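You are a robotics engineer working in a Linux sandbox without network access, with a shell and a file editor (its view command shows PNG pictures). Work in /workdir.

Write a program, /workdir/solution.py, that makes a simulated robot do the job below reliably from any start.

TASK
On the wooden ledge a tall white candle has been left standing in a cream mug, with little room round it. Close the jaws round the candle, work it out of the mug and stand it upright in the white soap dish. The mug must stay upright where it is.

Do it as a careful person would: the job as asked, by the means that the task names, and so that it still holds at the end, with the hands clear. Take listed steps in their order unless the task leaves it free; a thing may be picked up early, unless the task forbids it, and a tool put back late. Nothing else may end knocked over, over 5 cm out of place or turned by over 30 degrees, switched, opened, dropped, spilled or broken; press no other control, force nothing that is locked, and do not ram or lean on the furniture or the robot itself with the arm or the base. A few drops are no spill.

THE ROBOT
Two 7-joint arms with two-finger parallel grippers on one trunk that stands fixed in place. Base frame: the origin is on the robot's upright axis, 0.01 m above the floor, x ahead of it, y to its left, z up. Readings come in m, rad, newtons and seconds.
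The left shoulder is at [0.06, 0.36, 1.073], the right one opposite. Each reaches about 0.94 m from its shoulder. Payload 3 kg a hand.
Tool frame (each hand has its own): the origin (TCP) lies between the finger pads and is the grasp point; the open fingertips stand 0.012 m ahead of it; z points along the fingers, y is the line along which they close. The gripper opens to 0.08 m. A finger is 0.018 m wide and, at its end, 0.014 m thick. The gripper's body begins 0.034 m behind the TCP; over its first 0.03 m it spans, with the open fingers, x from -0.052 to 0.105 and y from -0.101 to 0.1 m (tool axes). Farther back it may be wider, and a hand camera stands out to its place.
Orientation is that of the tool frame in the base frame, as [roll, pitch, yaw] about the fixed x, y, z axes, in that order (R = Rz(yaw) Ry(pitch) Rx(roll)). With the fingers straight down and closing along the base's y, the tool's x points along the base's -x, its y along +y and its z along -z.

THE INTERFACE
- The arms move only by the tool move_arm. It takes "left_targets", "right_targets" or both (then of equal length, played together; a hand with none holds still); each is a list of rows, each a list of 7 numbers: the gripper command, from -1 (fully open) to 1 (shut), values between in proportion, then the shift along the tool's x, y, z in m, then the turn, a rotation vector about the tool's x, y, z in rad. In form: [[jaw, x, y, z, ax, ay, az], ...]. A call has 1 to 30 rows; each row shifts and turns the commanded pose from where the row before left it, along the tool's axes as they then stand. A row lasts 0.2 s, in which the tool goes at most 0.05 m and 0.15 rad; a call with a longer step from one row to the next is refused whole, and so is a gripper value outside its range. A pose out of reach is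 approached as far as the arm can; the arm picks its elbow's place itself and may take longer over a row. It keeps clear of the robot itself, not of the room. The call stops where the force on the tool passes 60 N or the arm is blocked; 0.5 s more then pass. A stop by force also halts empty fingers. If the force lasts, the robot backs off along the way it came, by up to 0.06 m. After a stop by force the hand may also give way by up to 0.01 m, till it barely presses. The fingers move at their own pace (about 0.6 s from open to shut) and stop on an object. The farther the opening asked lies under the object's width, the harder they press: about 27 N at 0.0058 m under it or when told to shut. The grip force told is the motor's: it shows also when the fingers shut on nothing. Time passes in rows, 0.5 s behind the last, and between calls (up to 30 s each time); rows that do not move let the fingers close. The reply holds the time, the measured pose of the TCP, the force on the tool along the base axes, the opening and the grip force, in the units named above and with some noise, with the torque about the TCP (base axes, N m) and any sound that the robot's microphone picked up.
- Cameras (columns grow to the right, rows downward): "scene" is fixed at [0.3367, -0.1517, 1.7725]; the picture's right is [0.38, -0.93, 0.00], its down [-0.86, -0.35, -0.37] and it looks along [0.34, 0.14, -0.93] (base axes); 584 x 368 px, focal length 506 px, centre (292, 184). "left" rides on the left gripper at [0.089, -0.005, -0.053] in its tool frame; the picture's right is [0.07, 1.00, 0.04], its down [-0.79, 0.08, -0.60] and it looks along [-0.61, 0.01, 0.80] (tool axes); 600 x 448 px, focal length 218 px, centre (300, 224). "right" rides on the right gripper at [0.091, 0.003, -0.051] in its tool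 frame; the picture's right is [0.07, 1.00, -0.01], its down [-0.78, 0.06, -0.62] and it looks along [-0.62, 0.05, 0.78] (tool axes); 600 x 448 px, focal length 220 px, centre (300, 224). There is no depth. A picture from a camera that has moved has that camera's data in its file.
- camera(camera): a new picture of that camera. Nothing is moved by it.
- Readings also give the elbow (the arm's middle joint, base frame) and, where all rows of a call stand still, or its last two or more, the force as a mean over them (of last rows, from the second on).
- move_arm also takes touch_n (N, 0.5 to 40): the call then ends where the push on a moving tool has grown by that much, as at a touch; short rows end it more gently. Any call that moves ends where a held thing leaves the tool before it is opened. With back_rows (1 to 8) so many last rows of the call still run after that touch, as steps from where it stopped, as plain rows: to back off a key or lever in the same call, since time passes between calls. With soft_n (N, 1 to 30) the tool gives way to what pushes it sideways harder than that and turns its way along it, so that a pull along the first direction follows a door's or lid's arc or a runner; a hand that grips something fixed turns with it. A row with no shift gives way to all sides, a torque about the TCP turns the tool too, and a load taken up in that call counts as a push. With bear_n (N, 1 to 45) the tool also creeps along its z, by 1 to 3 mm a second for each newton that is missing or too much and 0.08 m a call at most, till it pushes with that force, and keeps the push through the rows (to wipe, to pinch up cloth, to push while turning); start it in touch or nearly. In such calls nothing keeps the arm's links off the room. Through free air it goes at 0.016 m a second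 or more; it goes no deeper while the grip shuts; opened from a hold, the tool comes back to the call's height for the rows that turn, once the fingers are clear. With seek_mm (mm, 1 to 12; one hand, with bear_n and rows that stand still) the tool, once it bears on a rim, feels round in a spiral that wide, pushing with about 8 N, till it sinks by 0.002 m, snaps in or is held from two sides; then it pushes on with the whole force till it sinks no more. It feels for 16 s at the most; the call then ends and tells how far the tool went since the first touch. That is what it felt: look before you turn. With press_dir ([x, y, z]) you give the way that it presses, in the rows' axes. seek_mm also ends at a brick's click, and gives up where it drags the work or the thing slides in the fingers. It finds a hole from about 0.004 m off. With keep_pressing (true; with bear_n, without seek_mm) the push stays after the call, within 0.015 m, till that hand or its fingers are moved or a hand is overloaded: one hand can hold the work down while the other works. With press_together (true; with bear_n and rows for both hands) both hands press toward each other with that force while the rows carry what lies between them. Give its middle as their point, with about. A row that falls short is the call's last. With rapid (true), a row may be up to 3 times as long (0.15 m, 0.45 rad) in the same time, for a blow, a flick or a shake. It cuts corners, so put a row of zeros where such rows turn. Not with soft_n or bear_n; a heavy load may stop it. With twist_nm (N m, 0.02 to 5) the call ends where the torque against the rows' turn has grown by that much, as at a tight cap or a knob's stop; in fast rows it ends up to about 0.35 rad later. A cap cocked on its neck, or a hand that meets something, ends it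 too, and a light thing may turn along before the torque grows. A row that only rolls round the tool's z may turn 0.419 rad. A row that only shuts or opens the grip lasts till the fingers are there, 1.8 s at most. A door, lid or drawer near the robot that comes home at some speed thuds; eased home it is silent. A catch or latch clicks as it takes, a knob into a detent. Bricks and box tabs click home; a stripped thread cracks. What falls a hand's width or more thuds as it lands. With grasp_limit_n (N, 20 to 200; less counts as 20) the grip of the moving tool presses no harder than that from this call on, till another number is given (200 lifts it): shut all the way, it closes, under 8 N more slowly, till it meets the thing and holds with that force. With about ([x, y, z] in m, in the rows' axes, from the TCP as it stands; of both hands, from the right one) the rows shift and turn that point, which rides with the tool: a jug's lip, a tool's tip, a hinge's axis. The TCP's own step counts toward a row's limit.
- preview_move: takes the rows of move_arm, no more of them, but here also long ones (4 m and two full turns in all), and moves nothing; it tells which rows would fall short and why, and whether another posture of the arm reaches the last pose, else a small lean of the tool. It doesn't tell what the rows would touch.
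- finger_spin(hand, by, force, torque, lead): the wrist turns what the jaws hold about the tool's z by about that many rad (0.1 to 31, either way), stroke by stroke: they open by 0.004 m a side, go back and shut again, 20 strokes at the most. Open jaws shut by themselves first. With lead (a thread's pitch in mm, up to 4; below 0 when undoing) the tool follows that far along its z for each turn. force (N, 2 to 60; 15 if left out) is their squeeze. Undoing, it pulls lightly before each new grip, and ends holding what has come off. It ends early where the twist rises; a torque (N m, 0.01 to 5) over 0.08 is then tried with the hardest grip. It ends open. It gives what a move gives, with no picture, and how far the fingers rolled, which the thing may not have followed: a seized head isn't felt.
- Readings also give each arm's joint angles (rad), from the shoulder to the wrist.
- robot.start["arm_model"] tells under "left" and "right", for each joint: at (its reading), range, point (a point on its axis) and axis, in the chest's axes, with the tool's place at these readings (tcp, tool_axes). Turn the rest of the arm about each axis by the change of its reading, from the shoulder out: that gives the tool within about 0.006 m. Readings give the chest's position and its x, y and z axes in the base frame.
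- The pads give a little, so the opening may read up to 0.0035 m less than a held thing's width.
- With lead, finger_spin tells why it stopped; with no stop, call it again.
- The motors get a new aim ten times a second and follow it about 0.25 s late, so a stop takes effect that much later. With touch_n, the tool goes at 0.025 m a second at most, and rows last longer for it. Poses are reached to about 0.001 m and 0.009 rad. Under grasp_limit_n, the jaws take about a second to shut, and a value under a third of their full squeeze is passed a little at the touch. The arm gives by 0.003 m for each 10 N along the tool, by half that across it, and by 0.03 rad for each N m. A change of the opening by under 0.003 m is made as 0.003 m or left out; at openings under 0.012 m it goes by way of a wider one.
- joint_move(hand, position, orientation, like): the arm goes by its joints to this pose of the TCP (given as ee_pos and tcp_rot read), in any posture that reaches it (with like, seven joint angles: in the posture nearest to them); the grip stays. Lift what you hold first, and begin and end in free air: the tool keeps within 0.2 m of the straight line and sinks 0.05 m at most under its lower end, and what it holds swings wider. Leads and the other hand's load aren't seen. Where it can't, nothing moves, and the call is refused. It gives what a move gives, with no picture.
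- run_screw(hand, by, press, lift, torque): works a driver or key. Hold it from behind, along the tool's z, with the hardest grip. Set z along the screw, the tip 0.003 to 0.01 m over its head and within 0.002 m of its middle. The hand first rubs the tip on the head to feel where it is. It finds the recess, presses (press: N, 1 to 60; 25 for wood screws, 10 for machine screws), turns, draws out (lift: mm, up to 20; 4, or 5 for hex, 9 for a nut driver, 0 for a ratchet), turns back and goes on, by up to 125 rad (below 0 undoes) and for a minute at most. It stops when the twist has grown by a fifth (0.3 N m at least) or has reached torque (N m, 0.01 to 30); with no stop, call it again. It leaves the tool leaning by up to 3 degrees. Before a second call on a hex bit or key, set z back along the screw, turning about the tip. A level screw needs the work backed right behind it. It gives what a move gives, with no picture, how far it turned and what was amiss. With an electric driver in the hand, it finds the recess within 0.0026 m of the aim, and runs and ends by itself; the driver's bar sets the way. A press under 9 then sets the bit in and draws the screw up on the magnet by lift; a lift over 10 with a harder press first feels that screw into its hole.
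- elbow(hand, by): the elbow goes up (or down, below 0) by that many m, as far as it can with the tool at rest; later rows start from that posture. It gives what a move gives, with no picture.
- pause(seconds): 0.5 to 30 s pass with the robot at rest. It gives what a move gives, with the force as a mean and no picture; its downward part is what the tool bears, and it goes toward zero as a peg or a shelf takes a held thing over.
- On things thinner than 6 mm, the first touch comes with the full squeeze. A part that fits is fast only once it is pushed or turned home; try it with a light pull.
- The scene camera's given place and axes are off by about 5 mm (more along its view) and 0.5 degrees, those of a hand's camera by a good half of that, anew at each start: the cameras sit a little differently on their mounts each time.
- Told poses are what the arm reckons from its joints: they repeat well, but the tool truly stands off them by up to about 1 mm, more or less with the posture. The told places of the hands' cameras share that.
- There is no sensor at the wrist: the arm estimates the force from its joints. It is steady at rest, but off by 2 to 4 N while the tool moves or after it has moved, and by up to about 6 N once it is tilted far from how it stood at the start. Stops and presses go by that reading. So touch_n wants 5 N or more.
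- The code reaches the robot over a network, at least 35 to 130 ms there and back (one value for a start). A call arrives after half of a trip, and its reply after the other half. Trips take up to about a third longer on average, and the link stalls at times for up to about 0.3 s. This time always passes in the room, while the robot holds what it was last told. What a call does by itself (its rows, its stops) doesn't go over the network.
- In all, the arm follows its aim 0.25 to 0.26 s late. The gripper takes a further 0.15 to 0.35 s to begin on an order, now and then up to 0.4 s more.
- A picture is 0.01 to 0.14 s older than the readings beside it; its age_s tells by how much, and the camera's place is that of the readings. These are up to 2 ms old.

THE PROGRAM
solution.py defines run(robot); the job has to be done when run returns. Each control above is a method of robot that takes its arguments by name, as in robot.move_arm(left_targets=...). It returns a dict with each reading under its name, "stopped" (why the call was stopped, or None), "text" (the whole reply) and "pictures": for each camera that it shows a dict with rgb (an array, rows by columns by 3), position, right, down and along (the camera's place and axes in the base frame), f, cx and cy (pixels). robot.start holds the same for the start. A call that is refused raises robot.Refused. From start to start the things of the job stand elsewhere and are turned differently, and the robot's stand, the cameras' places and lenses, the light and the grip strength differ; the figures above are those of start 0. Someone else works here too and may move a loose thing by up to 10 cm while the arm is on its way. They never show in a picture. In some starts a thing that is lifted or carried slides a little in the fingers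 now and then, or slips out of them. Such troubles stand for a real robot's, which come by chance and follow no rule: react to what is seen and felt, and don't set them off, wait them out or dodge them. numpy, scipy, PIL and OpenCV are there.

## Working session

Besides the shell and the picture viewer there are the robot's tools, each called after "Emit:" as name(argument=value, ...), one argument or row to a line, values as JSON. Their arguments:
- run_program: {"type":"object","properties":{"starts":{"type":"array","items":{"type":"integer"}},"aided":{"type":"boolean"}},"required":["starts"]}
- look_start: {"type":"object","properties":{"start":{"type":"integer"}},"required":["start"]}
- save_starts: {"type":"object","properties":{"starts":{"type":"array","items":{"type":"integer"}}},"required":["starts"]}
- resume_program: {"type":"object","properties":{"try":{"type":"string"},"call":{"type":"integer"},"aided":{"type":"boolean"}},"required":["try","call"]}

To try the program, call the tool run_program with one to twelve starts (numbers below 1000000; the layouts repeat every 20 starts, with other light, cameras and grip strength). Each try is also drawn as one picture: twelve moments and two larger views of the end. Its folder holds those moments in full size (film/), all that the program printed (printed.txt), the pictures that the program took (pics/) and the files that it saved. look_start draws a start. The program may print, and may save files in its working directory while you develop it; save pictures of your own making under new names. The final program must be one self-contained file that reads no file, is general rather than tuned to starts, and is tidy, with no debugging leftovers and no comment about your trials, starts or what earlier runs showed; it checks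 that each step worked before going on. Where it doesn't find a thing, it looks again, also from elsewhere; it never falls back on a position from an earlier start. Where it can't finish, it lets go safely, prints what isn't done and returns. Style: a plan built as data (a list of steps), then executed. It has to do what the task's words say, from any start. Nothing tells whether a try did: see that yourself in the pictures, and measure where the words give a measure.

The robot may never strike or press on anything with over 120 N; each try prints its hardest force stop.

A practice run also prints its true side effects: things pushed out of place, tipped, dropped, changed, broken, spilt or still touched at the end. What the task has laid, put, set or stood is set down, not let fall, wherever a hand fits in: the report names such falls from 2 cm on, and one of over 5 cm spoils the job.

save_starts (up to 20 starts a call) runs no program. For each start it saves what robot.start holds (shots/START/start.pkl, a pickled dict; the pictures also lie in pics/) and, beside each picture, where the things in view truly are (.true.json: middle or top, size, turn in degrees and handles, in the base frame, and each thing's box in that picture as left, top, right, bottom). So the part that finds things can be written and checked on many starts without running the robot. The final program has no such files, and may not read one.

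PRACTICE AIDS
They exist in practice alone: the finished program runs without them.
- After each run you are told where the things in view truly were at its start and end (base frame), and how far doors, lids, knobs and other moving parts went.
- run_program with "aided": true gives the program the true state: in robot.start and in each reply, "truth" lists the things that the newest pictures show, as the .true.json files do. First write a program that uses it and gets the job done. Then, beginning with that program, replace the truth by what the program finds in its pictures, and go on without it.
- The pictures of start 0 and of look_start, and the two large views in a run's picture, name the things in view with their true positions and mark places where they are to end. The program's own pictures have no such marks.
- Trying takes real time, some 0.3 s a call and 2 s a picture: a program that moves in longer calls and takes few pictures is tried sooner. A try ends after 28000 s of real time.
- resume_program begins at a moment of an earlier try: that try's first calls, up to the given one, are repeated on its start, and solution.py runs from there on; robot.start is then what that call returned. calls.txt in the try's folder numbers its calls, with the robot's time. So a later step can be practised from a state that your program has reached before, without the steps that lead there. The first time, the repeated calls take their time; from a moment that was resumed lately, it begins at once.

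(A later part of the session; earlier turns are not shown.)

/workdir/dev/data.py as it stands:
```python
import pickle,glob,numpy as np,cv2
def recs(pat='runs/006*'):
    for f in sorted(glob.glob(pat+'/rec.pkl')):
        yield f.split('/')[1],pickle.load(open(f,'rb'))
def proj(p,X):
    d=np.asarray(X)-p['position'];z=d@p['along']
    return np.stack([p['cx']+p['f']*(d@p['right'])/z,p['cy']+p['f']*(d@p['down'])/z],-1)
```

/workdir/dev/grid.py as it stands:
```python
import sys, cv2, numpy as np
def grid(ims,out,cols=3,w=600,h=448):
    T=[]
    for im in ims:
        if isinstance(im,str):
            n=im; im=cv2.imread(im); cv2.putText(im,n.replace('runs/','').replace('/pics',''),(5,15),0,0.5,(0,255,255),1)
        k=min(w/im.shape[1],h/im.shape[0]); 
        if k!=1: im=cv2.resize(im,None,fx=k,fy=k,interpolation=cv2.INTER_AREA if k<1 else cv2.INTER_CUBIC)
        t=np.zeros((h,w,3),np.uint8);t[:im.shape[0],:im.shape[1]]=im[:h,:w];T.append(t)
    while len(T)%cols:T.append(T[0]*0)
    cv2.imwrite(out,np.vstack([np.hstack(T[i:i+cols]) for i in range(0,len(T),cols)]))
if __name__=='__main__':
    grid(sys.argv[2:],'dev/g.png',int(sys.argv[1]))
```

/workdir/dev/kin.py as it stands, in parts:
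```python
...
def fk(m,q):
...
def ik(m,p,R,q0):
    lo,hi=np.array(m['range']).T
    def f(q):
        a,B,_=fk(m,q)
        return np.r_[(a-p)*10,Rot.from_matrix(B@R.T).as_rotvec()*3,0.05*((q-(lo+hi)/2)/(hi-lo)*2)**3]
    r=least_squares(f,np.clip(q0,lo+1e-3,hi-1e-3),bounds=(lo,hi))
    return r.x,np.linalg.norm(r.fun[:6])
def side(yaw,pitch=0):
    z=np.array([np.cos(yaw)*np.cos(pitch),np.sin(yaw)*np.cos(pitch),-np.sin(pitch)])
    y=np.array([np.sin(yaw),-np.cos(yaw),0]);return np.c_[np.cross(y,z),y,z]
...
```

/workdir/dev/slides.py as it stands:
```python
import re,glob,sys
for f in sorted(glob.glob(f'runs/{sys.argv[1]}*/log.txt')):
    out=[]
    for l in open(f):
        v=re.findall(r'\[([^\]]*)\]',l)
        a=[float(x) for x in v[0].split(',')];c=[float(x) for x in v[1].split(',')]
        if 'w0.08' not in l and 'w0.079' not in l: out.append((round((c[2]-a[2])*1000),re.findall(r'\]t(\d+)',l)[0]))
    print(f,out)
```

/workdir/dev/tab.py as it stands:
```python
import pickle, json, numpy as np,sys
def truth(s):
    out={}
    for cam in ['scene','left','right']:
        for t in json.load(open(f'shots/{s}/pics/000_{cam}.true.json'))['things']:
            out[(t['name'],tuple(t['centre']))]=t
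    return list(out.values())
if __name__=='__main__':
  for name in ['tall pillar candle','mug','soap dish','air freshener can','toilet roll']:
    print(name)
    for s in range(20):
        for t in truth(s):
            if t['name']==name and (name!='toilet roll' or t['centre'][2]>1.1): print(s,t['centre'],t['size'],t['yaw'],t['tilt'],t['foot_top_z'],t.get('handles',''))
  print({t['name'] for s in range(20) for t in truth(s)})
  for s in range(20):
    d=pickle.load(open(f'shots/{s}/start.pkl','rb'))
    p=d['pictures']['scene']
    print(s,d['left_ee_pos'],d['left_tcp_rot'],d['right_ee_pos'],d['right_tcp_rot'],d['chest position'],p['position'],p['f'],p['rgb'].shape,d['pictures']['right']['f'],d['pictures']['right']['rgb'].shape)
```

```bash
cd /workdir && ls runs/006_start21 runs/006_start21/pics runs/006_start21/film; cat runs/006_start23/log.txt; python3 dev/grid.py 3 $(ls runs/006_start21/pics/*.png | tail -12)
```

```text
runs/006_start21:
calls.txt
film
film.png
log.txt
pics
printed.txt
rec.pkl
solution.py

runs/006_start21/film:
00_0s.png
01_4s.png
02_4s.png
03_9s.png
04_15s.png
05_15s.png
06_24s.png
07_24s.png
08_31s.png
09_36s.png
10_36s.png
11_39s.png

runs/006_start21/pics:
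000_left.json
000_left.png
000_right.json
000_right.png
000_scene.json
000_scene.png
003_scene.json
003_scene.png
004_left.json
004_left.png
005_right.json
005_right.png
007_right.json
007_right.png
010_right.json
010_right.png
013_right.json
013_right.png
016_right.json
016_right.png
018_right.json
018_right.png
022_right.json
022_right.png
023_left.json
023_left.png
028_right.json
028_right.png
029_left.json
029_left.png
035_right.json
035_right.png
2.5 l [0.3982, -0.4616, 1.1864] F-0.3 w0.08 g0.0 t[0.713, -0.113, 1.038]t0 m[0.72, -0.097, 0.983]t0 s[0.68, -0.412, 0.946]t0  
4.7 r [0.4392, -0.2797, 1.291] F1.0 w0.08 g0.0 t[0.713, -0.113, 1.038]t0 m[0.72, -0.097, 0.983]t0 s[0.68, -0.412, 0.946]t0  
7.9 j [0.513, -0.4455, 1.1856] F1.9 w0.08 g0.1 t[0.713, -0.113, 1.038]t0 m[0.72, -0.097, 0.983]t0 s[0.68, -0.412, 0.946]t0  
9.7 r [0.5813, -0.4315, 1.0758] F2.2 w0.08 g0.1 t[0.713, -0.113, 1.038]t0 m[0.72, -0.097, 0.983]t0 s[0.68, -0.412, 0.946]t0  
11.1 r [0.524, -0.4428, 1.1453] F2.4 w0.08 g0.0 t[0.713, -0.113, 1.038]t0 m[0.72, -0.097, 0.983]t0 s[0.68, -0.412, 0.946]t0  
13.5 r [0.6005, -0.1967, 1.1657] F2.0 w0.08 g0.1 t[0.713, -0.113, 1.038]t0 m[0.72, -0.097, 0.983]t0 s[0.68, -0.412, 0.946]t0  
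15.1 r [0.6608, -0.1508, 1.0947] F1.8 w0.08 g0.0 t[0.713, -0.113, 1.038]t0 m[0.72, -0.097, 0.983]t0 s[0.68, -0.412, 0.946]t0  
17.3 r [0.7099, -0.1163, 1.0936] F2.4 w0.08 g0.1 t[0.713, -0.113, 1.038]t0 m[0.72, -0.097, 0.983]t0 s[0.68, -0.412, 0.946]t0  
19.2 g [0.7099, -0.1164, 1.0938] F2.3 w0.0602 g31.8 t[0.713, -0.114, 1.038]t0 m[0.72, -0.097, 0.983]t0 s[0.68, -0.412, 0.946]t0  
24.6 r [0.7093, -0.1168, 1.2138] F-4.5 w0.0601 g31.7 t[0.712, -0.115, 1.118]t0 m[0.72, -0.096, 0.983]t0 s[0.68, -0.412, 0.946]t0  
28.4 r [0.6784, -0.413, 1.2132] F-4.4 w0.0601 g31.6 t[0.681, -0.412, 1.117]t0 m[0.69, -0.393, 0.983]t0 s[0.661, -0.5, 0.946]t0  
31.3 l [0.6784, -0.4131, 1.2133] F-5.4 w0.0601 g31.5 t[0.681, -0.412, 1.117]t0 m[0.691, -0.393, 0.983]t0 s[0.661, -0.5, 0.946]t0  
32.7 r [0.6757, -0.4129, 1.1339] F-4.1 w0.0601 g31.5 t[0.679, -0.412, 1.038]t0 m[0.69, -0.394, 0.983]t0 s[0.661, -0.501, 0.946]t0  
33.6 r [0.6738, -0.4115, 1.1337] F-3.2 w0.0601 g31.0 t[0.677, -0.411, 1.038]t0 m[0.689, -0.394, 0.983]t0 s[0.661, -0.501, 0.946]t0  
34.8 r [0.6738, -0.4114, 1.1336] F-2.0 w0.0601 g31.2 t[0.677, -0.411, 1.038]t0 m[0.69, -0.394, 0.983]t0 s[0.661, -0.501, 0.946]t0 stopped in row 3 (right hand): the force on the tool changed by as much as was asked; the commanded pose now lies on the row's line, as far along as the tool got 
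36.1 o [0.6738, -0.4112, 1.1339] F3.4 w0.08 g0.0 t[0.676, -0.411, 1.038]t0 m[0.689, -0.394, 0.983]t0 s[0.661, -0.501, 0.946]t0  
37.9 r [0.5754, -0.4309, 1.1327] F2.8 w0.08 g0.1 t[0.676, -0.411, 1.038]t0 m[0.689, -0.394, 0.983]t0 s[0.661, -0.501, 0.946]t0  
```

View /workdir/dev/g.png

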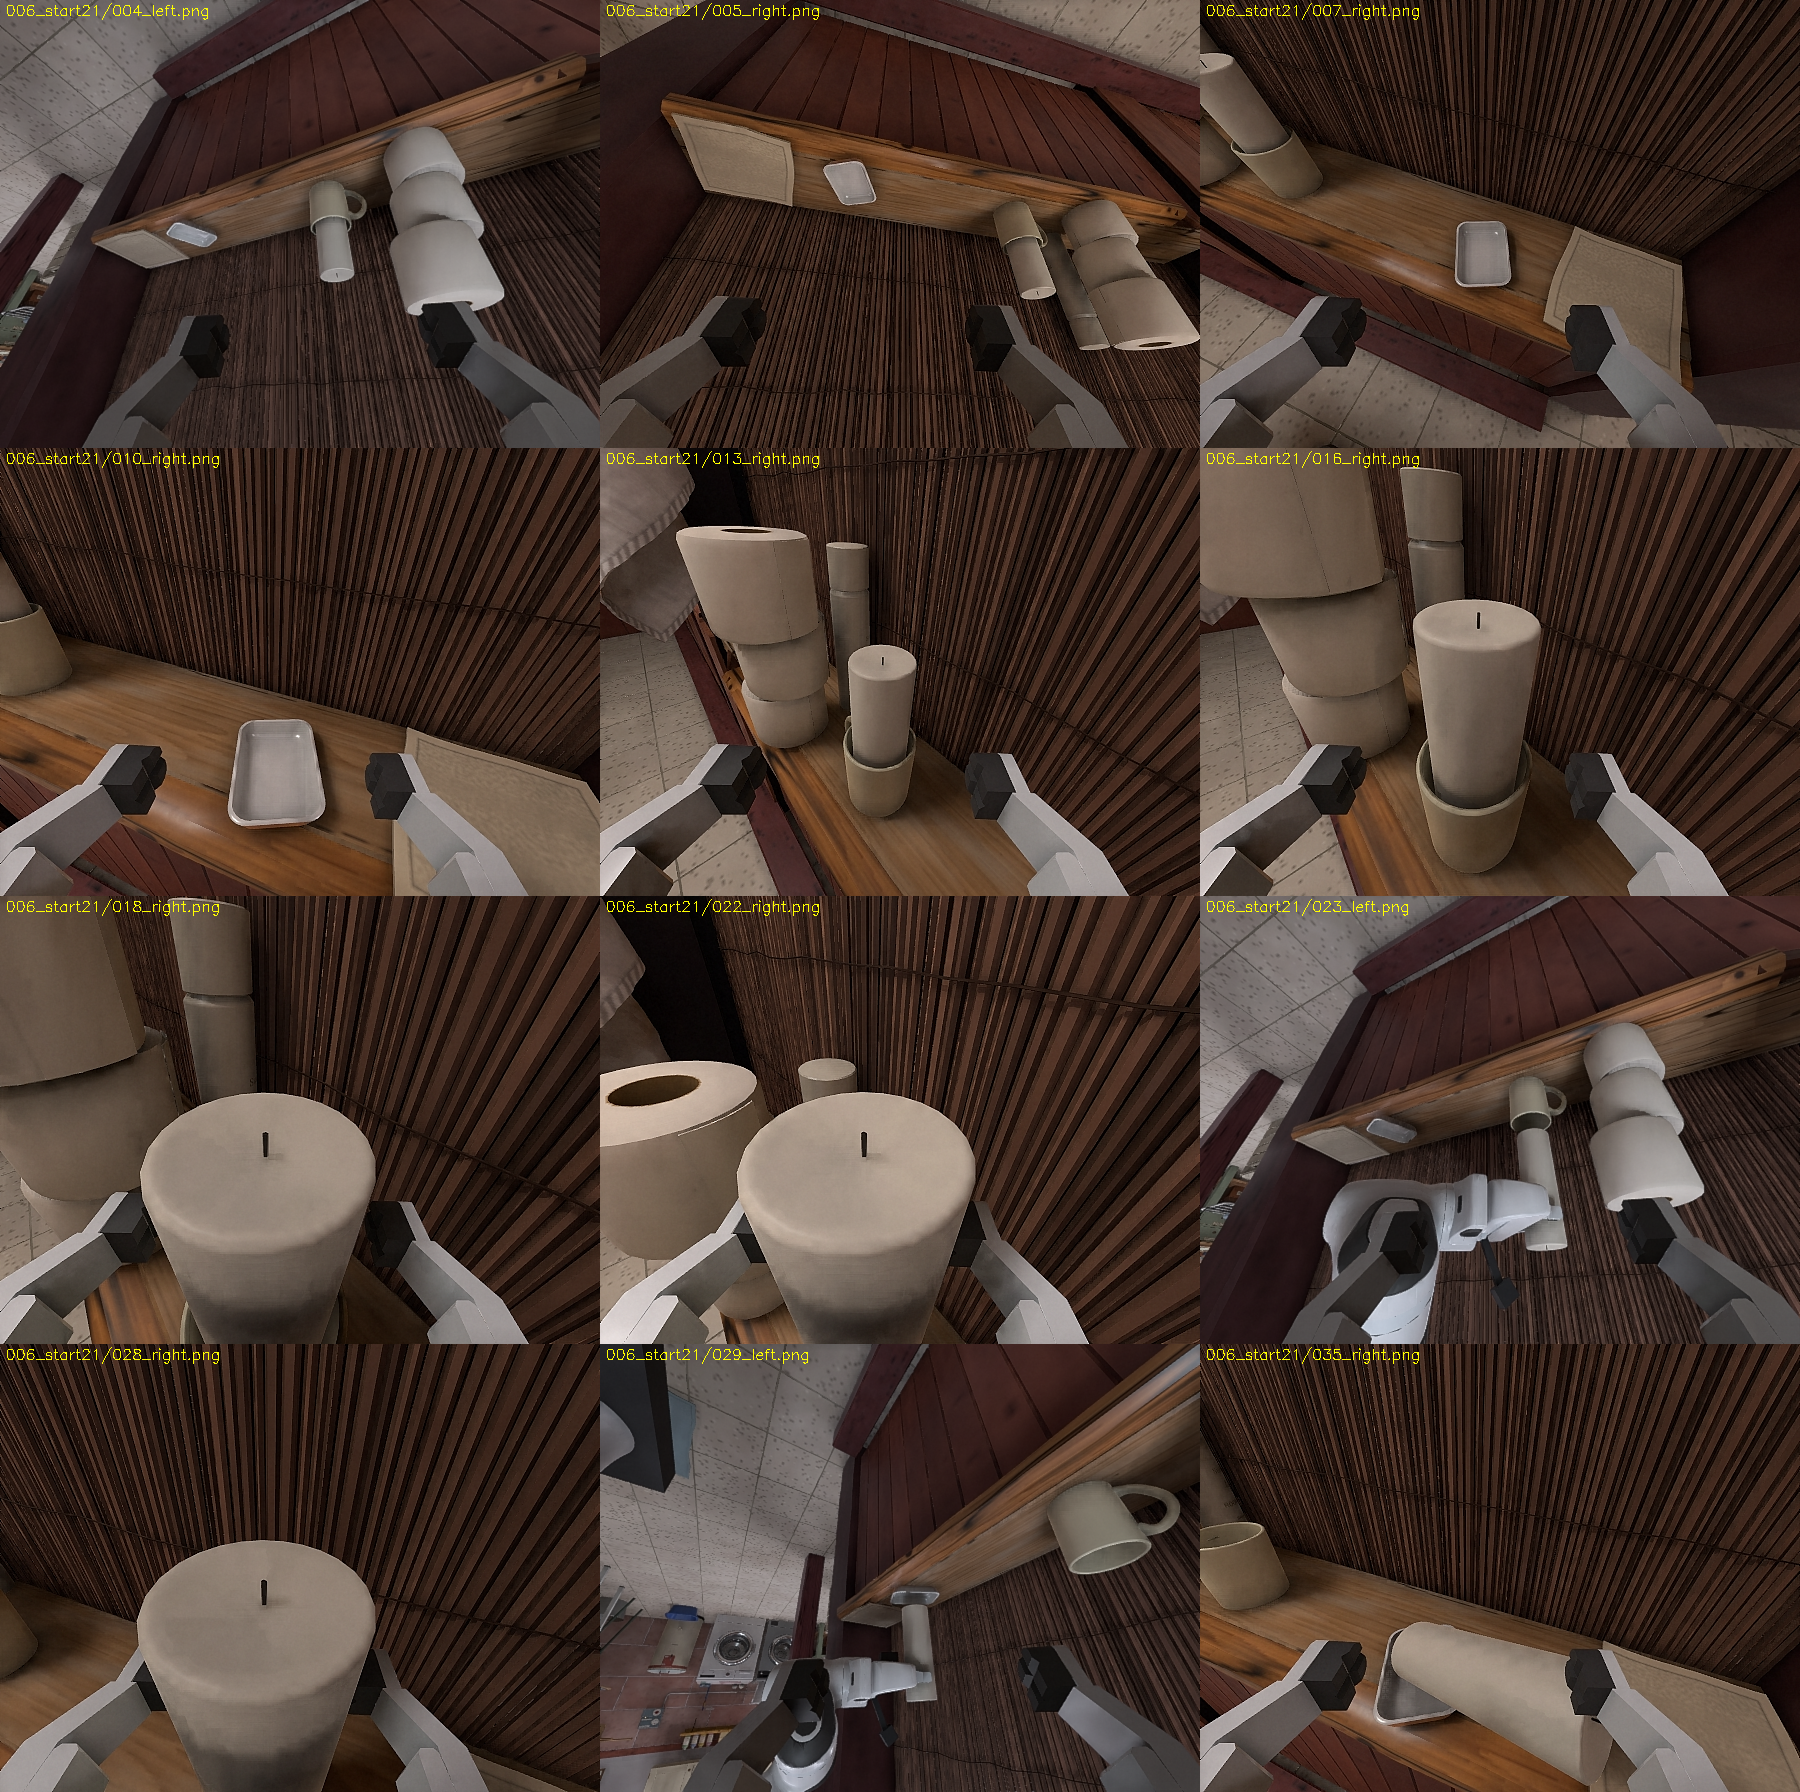

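```bash
cd /workdir && python3 dev/slides.py 2>&1 | tail -32; cat > dev/clear.py <<'E'
from kin import *
np.set_printoptions(precision=2,suppress=True,linewidth=200)
d=pickle.load(open('shots/0/start.pkl','rb'));m=d['arm_model']['right']
print(np.array(m['range']).T)
like=np.array([-0.2,0,0.4,2.4,2.5,0.8,0.2])
for p,y,pi in [((.45,-.35,1.22),.35,.35),((.48,-.33,1.22),.4,.35),((.48,-.33,1.25),.4,.35),((.48,-.2,1.2),.65,.35),((.5,-.45,1.18),.2,.3),((.46,-.3,1.25),.45,.35)]:
    q,e=ik(m,np.array(p),side(y,pi),like);P=fk(m,q)[2];print(p,y,q,round(e,3),'elbow',P[3],'wrist',P[5])
def boxd(c,r,g,yaw):
    z=np.array([np.cos(yaw),np.sin(yaw)]);l=np.array([-z[1],z[0]]);u=np.array([(c-g)@z,(c-g)@l])
    D=[]
    for lo,hi in [((-.25,-.101),(-.038,.101)),((-.04,-.06),(.008,.06))]:
        D.append(np.linalg.norm(u-np.clip(u,lo,hi))-r)
    return min(D)
for s in range(20):
    T=truth(s);c=np.array([t for t in T if 'candle' in t['name']][0]['centre'][:2]);az=np.degrees(np.arctan2(c[1]+.36,c[0]-.06))
    d=pickle.load(open(f'shots/{s}/start.pkl','rb'))
    ob=[t for t in T if t['name'] in('toilet roll','air freshener can') and t['foot_top_z'][1]>1.05]
    top=max([t for t in ob if t['name']=='toilet roll'],key=lambda t:t['centre'][2])
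    print(s,round(az),[round(1000*min(boxd(np.array(t['centre'][:2]),t['size'][0]/2,c,np.radians(y)) for t in ob)) for y in(25,30,35,40,45,az+16)],'left',np.array(d['left_ee_pos']),'rel top roll',np.array(d['left_ee_pos'])-[*top['centre'][:2],top['foot_top_z'][1]],'right',np.array(d['right_ee_pos']),'scene',np.array(d['pictures']['scene']['position']))
E
python3 dev/clear.py
```

```text
Traceback (most recent call last):
  File "/workdir/dev/slides.py", line 2, in <module>
    for f in sorted(glob.glob(f'runs/{sys.argv[1]}*/log.txt')):
                                      ~~~~~~~~^^^
IndexError: list index out of range
[[-2.86 -1.73 -2.86  0.1  -2.86 -0.58 -3.65]
 [ 2.86  1.73  2.86  3.04  2.86  3.12  2.08]]
(0.45, -0.35, 1.22) 0.35 [-0.24 -1.01  0.24  2.84  1.54  0.5   1.65] 0.001 elbow [-0.15 -0.29  1.31] wrist [ 0.24 -0.34  1.28]
(0.48, -0.33, 1.22) 0.4 [-0.04 -0.84  0.14  2.75  1.59  0.36  1.54] 0.001 elbow [-0.12 -0.34  1.34] wrist [ 0.27 -0.32  1.29]
(0.48, -0.33, 1.25) 0.4 [-0.29 -0.91  0.29  2.71  1.54  0.55  1.67] 0.001 elbow [-0.13 -0.28  1.33] wrist [ 0.26 -0.33  1.31]
(0.48, -0.2, 1.2) 0.65 [ 0.71 -0.69 -0.19  2.62  1.89  0.04  1.11] 0.001 elbow [-0.03 -0.46  1.37] wrist [ 0.29 -0.25  1.31]
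(0.5, -0.45, 1.18) 0.2 [ 0.24 -0.72 -0.34  2.66  1.91  0.15  0.94] 0.0 elbow [-0.08 -0.42  1.36] wrist [ 0.31 -0.42  1.29]
(0.46, -0.3, 1.25) 0.45 [-0.25 -0.99  0.32  2.76  1.52  0.57  1.73] 0.001 elbow [-0.15 -0.28  1.31] wrist [ 0.24 -0.31  1.31]
0 29 [85, 90, 95, 100, 104, 104] left [0.55 0.15 1.18] rel top roll [-0.09 -0.05 -0.01] right [ 0.47 -0.25  1.25] scene [ 0.34 -0.15  1.77]
1 34 [24, 33, 42, 45, 47, 50] left [0.55 0.13 1.23] rel top roll [-0.1  -0.09  0.01] right [ 0.53 -0.28  1.24] scene [ 0.57 -0.46  2.17]
2 31 [57, 62, 67, 72, 77, 79] left [0.51 0.21 1.24] rel top roll [-0.16 -0.06  0.03] right [ 0.6  -0.31  1.18] scene [ 0.53 -0.21  1.85]
3 21 [74, 79, 84, 89, 93, 86] left [ 0.54 -0.02  1.22] rel top roll [-0.16 -0.12  0.  ] right [ 0.48 -0.46  1.2 ] scene [ 0.42 -0.29  1.84]
4 25 [78, 82, 87, 92, 97, 94] left [0.52 0.14 1.18] rel top roll [-0.17 -0.04 -0.02] right [ 0.57 -0.34  1.28] scene [ 0.5  -0.14  1.86]
5 35 [72, 77, 82, 87, 92, 97] left [0.57 0.2  1.26] rel top roll [-0.04 -0.12  0.05] right [ 0.54 -0.17  1.23] scene [ 0.55 -0.17  1.77]
6 26 [63, 68, 73, 77, 80, 78] left [0.56 0.02 1.26] rel top roll [-0.13 -0.16  0.07] right [ 0.47 -0.49  1.24] scene [ 0.28 -0.26  1.83]
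7 27 [62, 68, 72, 76, 79, 78] left [0.64 0.13 1.21] rel top roll [-0.07 -0.07 -0.  ] right [ 0.52 -0.43  1.28] scene [ 0.36 -0.22  1.86]
8 26 [74, 78, 83, 88, 94, 90] left [0.53 0.12 1.29] rel top roll [-0.17 -0.11  0.07] right [ 0.59 -0.31  1.26] scene [0.39 0.01 1.82]
9 29 [94, 98, 103, 108, 114, 113] left [0.48 0.08 1.19] rel top roll [-0.16 -0.13 -0.03] right [ 0.45 -0.34  1.22] scene [ 0.39 -0.09  1.81]
10 18 [100, 105, 110, 115, 120, 109] left [0.56 0.07 1.25] rel top roll [-0.08 -0.01  0.04] right [ 0.44 -0.47  1.2 ] scene [ 0.38 -0.08  1.84]
11 38 [88, 94, 98, 103, 108, 117] left [0.5  0.2  1.27] rel top roll [-0.1  -0.17  0.07] right [ 0.62 -0.23  1.22] scene [0.47 0.09 1.86]
12 28 [24, 32, 41, 50, 55, 55] left [0.53 0.16 1.27] rel top roll [-0.08  0.04  0.05] right [ 0.49 -0.3   1.21] scene [ 0.49 -0.17  2.19]
13 20 [88, 93, 98, 103, 107, 99] left [0.48 0.06 1.29] rel top roll [-0.22 -0.05  0.08] right [ 0.48 -0.37  1.22] scene [ 0.47 -0.17  1.88]
14 30 [64, 68, 73, 77, 82, 83] left [0.61 0.25 1.28] rel top roll [-0.02  0.03  0.06] right [ 0.58 -0.25  1.21] scene [0.48 0.09 1.84]
15 32 [65, 70, 74, 80, 85, 88] left [0.47 0.2  1.19] rel top roll [-0.14 -0.03 -0.  ] right [ 0.54 -0.23  1.19] scene [0.43 0.01 1.8 ]
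16 20 [30, 38, 48, 50, 53, 49] left [0.48 0.09 1.23] rel top roll [-0.23  0.04  0.02] right [ 0.56 -0.38  1.17] scene [ 0.47 -0.14  1.85]
17 32 [67, 71, 75, 80, 85, 88] left [0.59 0.13 1.24] rel top roll [-0.02 -0.11  0.04] right [ 0.59 -0.36  1.2 ] scene [ 0.47 -0.13  1.85]
18 25 [79, 84, 89, 94, 99, 95] left [0.48 0.02 1.28] rel top roll [-0.22 -0.14  0.08] right [ 0.45 -0.42  1.22] scene [ 0.29 -0.28  2.18]
19 34 [78, 86, 94, 101, 104, 107] left [0.45 0.19 1.22] rel top roll [-0.2  -0.1   0.01] right [ 0.55 -0.25  1.22] scene [0.48 0.06 1.84]
```

```bash
cd /workdir && python3 dev/slides.py 00 2>&1 | cut -c1-170 | tail -32; cat > dev/q.py <<'E'
from data import *
np.set_printoptions(precision=2,suppress=True,linewidth=200)
for n,rec in recs():
    print(n[-2:],*[np.array(r['last']['right_joint angles']) for r in rec if r['tag'] in('dish0','c2','hover') and r['cam']=='right'])
E
python3 dev/q.py
```

```text
runs/004_start1/log.txt [(-63, '0'), (-84, '0'), (-83, '0'), (-84, '0'), (-84, '0'), (-84, '0'), (-83, '1'), (-84, '0')]
runs/004_start2/log.txt [(-59, '0'), (-59, '0'), (-59, '0'), (-59, '0'), (-59, '0'), (-59, '0'), (-60, '0'), (-59, '0')]
runs/004_start3/log.txt [(-61, '0'), (-61, '1'), (-61, '0'), (-60, '0'), (-61, '0'), (-61, '1'), (-61, '0'), (-61, '0')]
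runs/004_start5/log.txt [(-54, '0'), (-75, '0'), (-74, '0'), (-75, '0'), (-81, '0'), (-81, '0'), (-81, '0'), (-81, '0')]
runs/004_start6/log.txt [(-67, '0'), (-67, '1'), (-67, '1'), (-67, '1'), (-66, '1'), (-67, '1'), (-67, '1'), (-67, '0')]
runs/004_start7/log.txt [(-54, '0'), (-54, '0'), (-54, '1'), (-54, '0'), (-54, '0'), (-55, '0'), (-55, '0'), (-55, '0')]
runs/004_start8/log.txt [(-57, '0'), (-57, '0'), (-57, '0'), (-57, '0'), (-57, '0'), (-57, '0'), (-58, '0'), (-56, '0')]
runs/004_start9/log.txt [(-66, '0'), (-89, '0'), (-89, '0'), (-90, '0'), (-89, '0'), (-89, '0'), (-89, '0'), (-89, '0')]
runs/005_start1/log.txt [(-63, '0'), (-62, '0'), (-63, '0'), (-63, '0'), (-62, '0'), (-63, '0')]
runs/005_start10/log.txt [(-60, '0'), (-60, '0'), (-59, '0'), (-60, '0'), (-60, '0'), (-60, '0')]
runs/005_start11/log.txt [(-64, '0'), (-64, '0'), (-64, '0'), (-64, '0'), (-63, '0'), (-64, '0')]
runs/005_start12/log.txt [(-62, '0'), (-62, '0'), (-62, '0'), (-61, '0'), (-61, '0'), (-62, '0')]
runs/005_start13/log.txt [(-64, '0'), (-64, '1'), (-64, '1'), (-64, '0'), (-65, '0'), (-65, '0')]
runs/005_start14/log.txt [(-55, '0'), (-55, '0'), (-56, '0'), (-55, '0'), (-55, '0'), (-55, '0')]
runs/005_start15/log.txt [(-57, '0'), (-57, '1'), (-56, '1'), (-56, '0'), (-57, '0'), (-57, '0')]
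runs/005_start17/log.txt [(-59, '0'), (-59, '0'), (-59, '0'), (-70, '0'), (-70, '0'), (-70, '0')]
runs/005_start5/log.txt [(-53, '0'), (-53, '0'), (-53, '0'), (-53, '0'), (-54, '0'), (-54, '0')]
runs/005_start9/log.txt [(-66, '0'), (-67, '0'), (-68, '0'), (-75, '0'), (-75, '0'), (-75, '0')]
runs/006_start21/log.txt [(-57, '0'), (-56, '0'), (-57, '0'), (-57, '0'), (-57, '0'), (-57, '0'), (-57, '0')]
runs/006_start22/log.txt [(-54, '0'), (-67, '0'), (-68, '1'), (-68, '1'), (-67, '0'), (-68, '0'), (-68, '0')]
runs/006_start23/log.txt [(-56, '0'), (-96, '0'), (-96, '0'), (-96, '0'), (-96, '0'), (-96, '0'), (-96, '0')]
runs/006_start25/log.txt [(-49, '0'), (-49, '0'), (-49, '0'), (-49, '0'), (-49, '0'), (-50, '0'), (-49, '0')]
runs/006_start26/log.txt [(-62, '0'), (-61, '0'), (-61, '0'), (-61, '0'), (-61, '0'), (-62, '0'), (-61, '0')]
runs/006_start31/log.txt [(-60, '0'), (-59, '0'), (-60, '0'), (-60, '0'), (-60, '0'), (-60, '0'), (-60, '0')]
runs/006_start36/log.txt [(-51, '0'), (-51, '0'), (-51, '0'), (-50, '0'), (-51, '0'), (-51, '0'), (-50, '0')]
runs/006_start38/log.txt [(-53, '0'), (-53, '0'), (-52, '0'), (-52, '0'), (-52, '0'), (-52, '0'), (-52, '0')]
runs/006_start39/log.txt [(-63, '0'), (-63, '0'), (-63, '0'), (-63, '0'), (-63, '0'), (-62, '0'), (-63, '0')]
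runs/006_start40/log.txt [(-51, '0'), (-51, '0'), (-51, '0'), (-51, '0'), (-51, '0'), (-51, '0'), (-51, '0')]
21 [ 0.46 -0.58 -0.35  2.54  1.84  0.14  1.04] [ 0.59  0.42 -0.04  1.76  2.62  0.68  0.44] [ 0.28  0.   -0.24  2.23  2.62  0.73  0.41]
22 [ 0.49 -0.35 -0.24  2.4   1.96  0.27  0.98] [ 0.59  0.57 -0.1   1.58  2.61  0.67  0.49] [ 0.4   0.18 -0.18  2.05  2.63  0.74  0.43]
23 [ 0.35 -0.69 -0.39  2.61  1.83  0.06  1.03] [ 0.35  0.2  -0.04  2.09  2.66  0.78  0.36] [ 0.09 -0.07 -0.24  2.32  2.62  0.75  0.38]
25 [ 0.63 -0.33 -0.24  2.36  1.9   0.26  1.06] [ 0.69  0.48 -0.14  1.71  2.63  0.71  0.47] [ 0.55  0.21 -0.18  2.01  2.63  0.72  0.44]
26 [ 0.3  -0.73 -0.34  2.68  1.86  0.09  1.01] [0.36 0.31 0.04 1.94 2.64 0.73 0.37] [ 0.12 -0.12 -0.25  2.38  2.63  0.75  0.35]
31 [ 0.54 -0.48 -0.33  2.49  1.94  0.2   0.96] [ 0.69  0.62 -0.07  1.47  2.57  0.6   0.53] [ 0.38  0.07 -0.22  2.17  2.63  0.74  0.41]
36 [ 0.56 -0.41 -0.35  2.44  1.95  0.21  0.96] [ 0.55  0.35 -0.27  1.96  2.68  0.81  0.43] [ 0.45  0.15 -0.29  2.12  2.64  0.77  0.42]
38 [ 0.68 -0.93 -0.49  2.72  1.83 -0.16  0.94] [ 0.47  0.28 -0.1   2.02  2.66  0.79  0.38] [ 0.31 -0.19 -0.31  2.48  2.64  0.78  0.31]
39 [ 0.49 -0.63 -0.25  2.63  1.89  0.18  1.01] [ 0.56  0.42 -0.01  1.76  2.62  0.68  0.43] [ 0.33 -0.06 -0.14  2.31  2.63  0.75  0.38]
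40 [ 0.57 -0.58 -0.25  2.6   1.91  0.21  1.  ] [ 0.52  0.23 -0.08  2.12  2.67  0.84  0.35] [ 0.41  0.01 -0.13  2.3   2.65  0.8   0.36]
```

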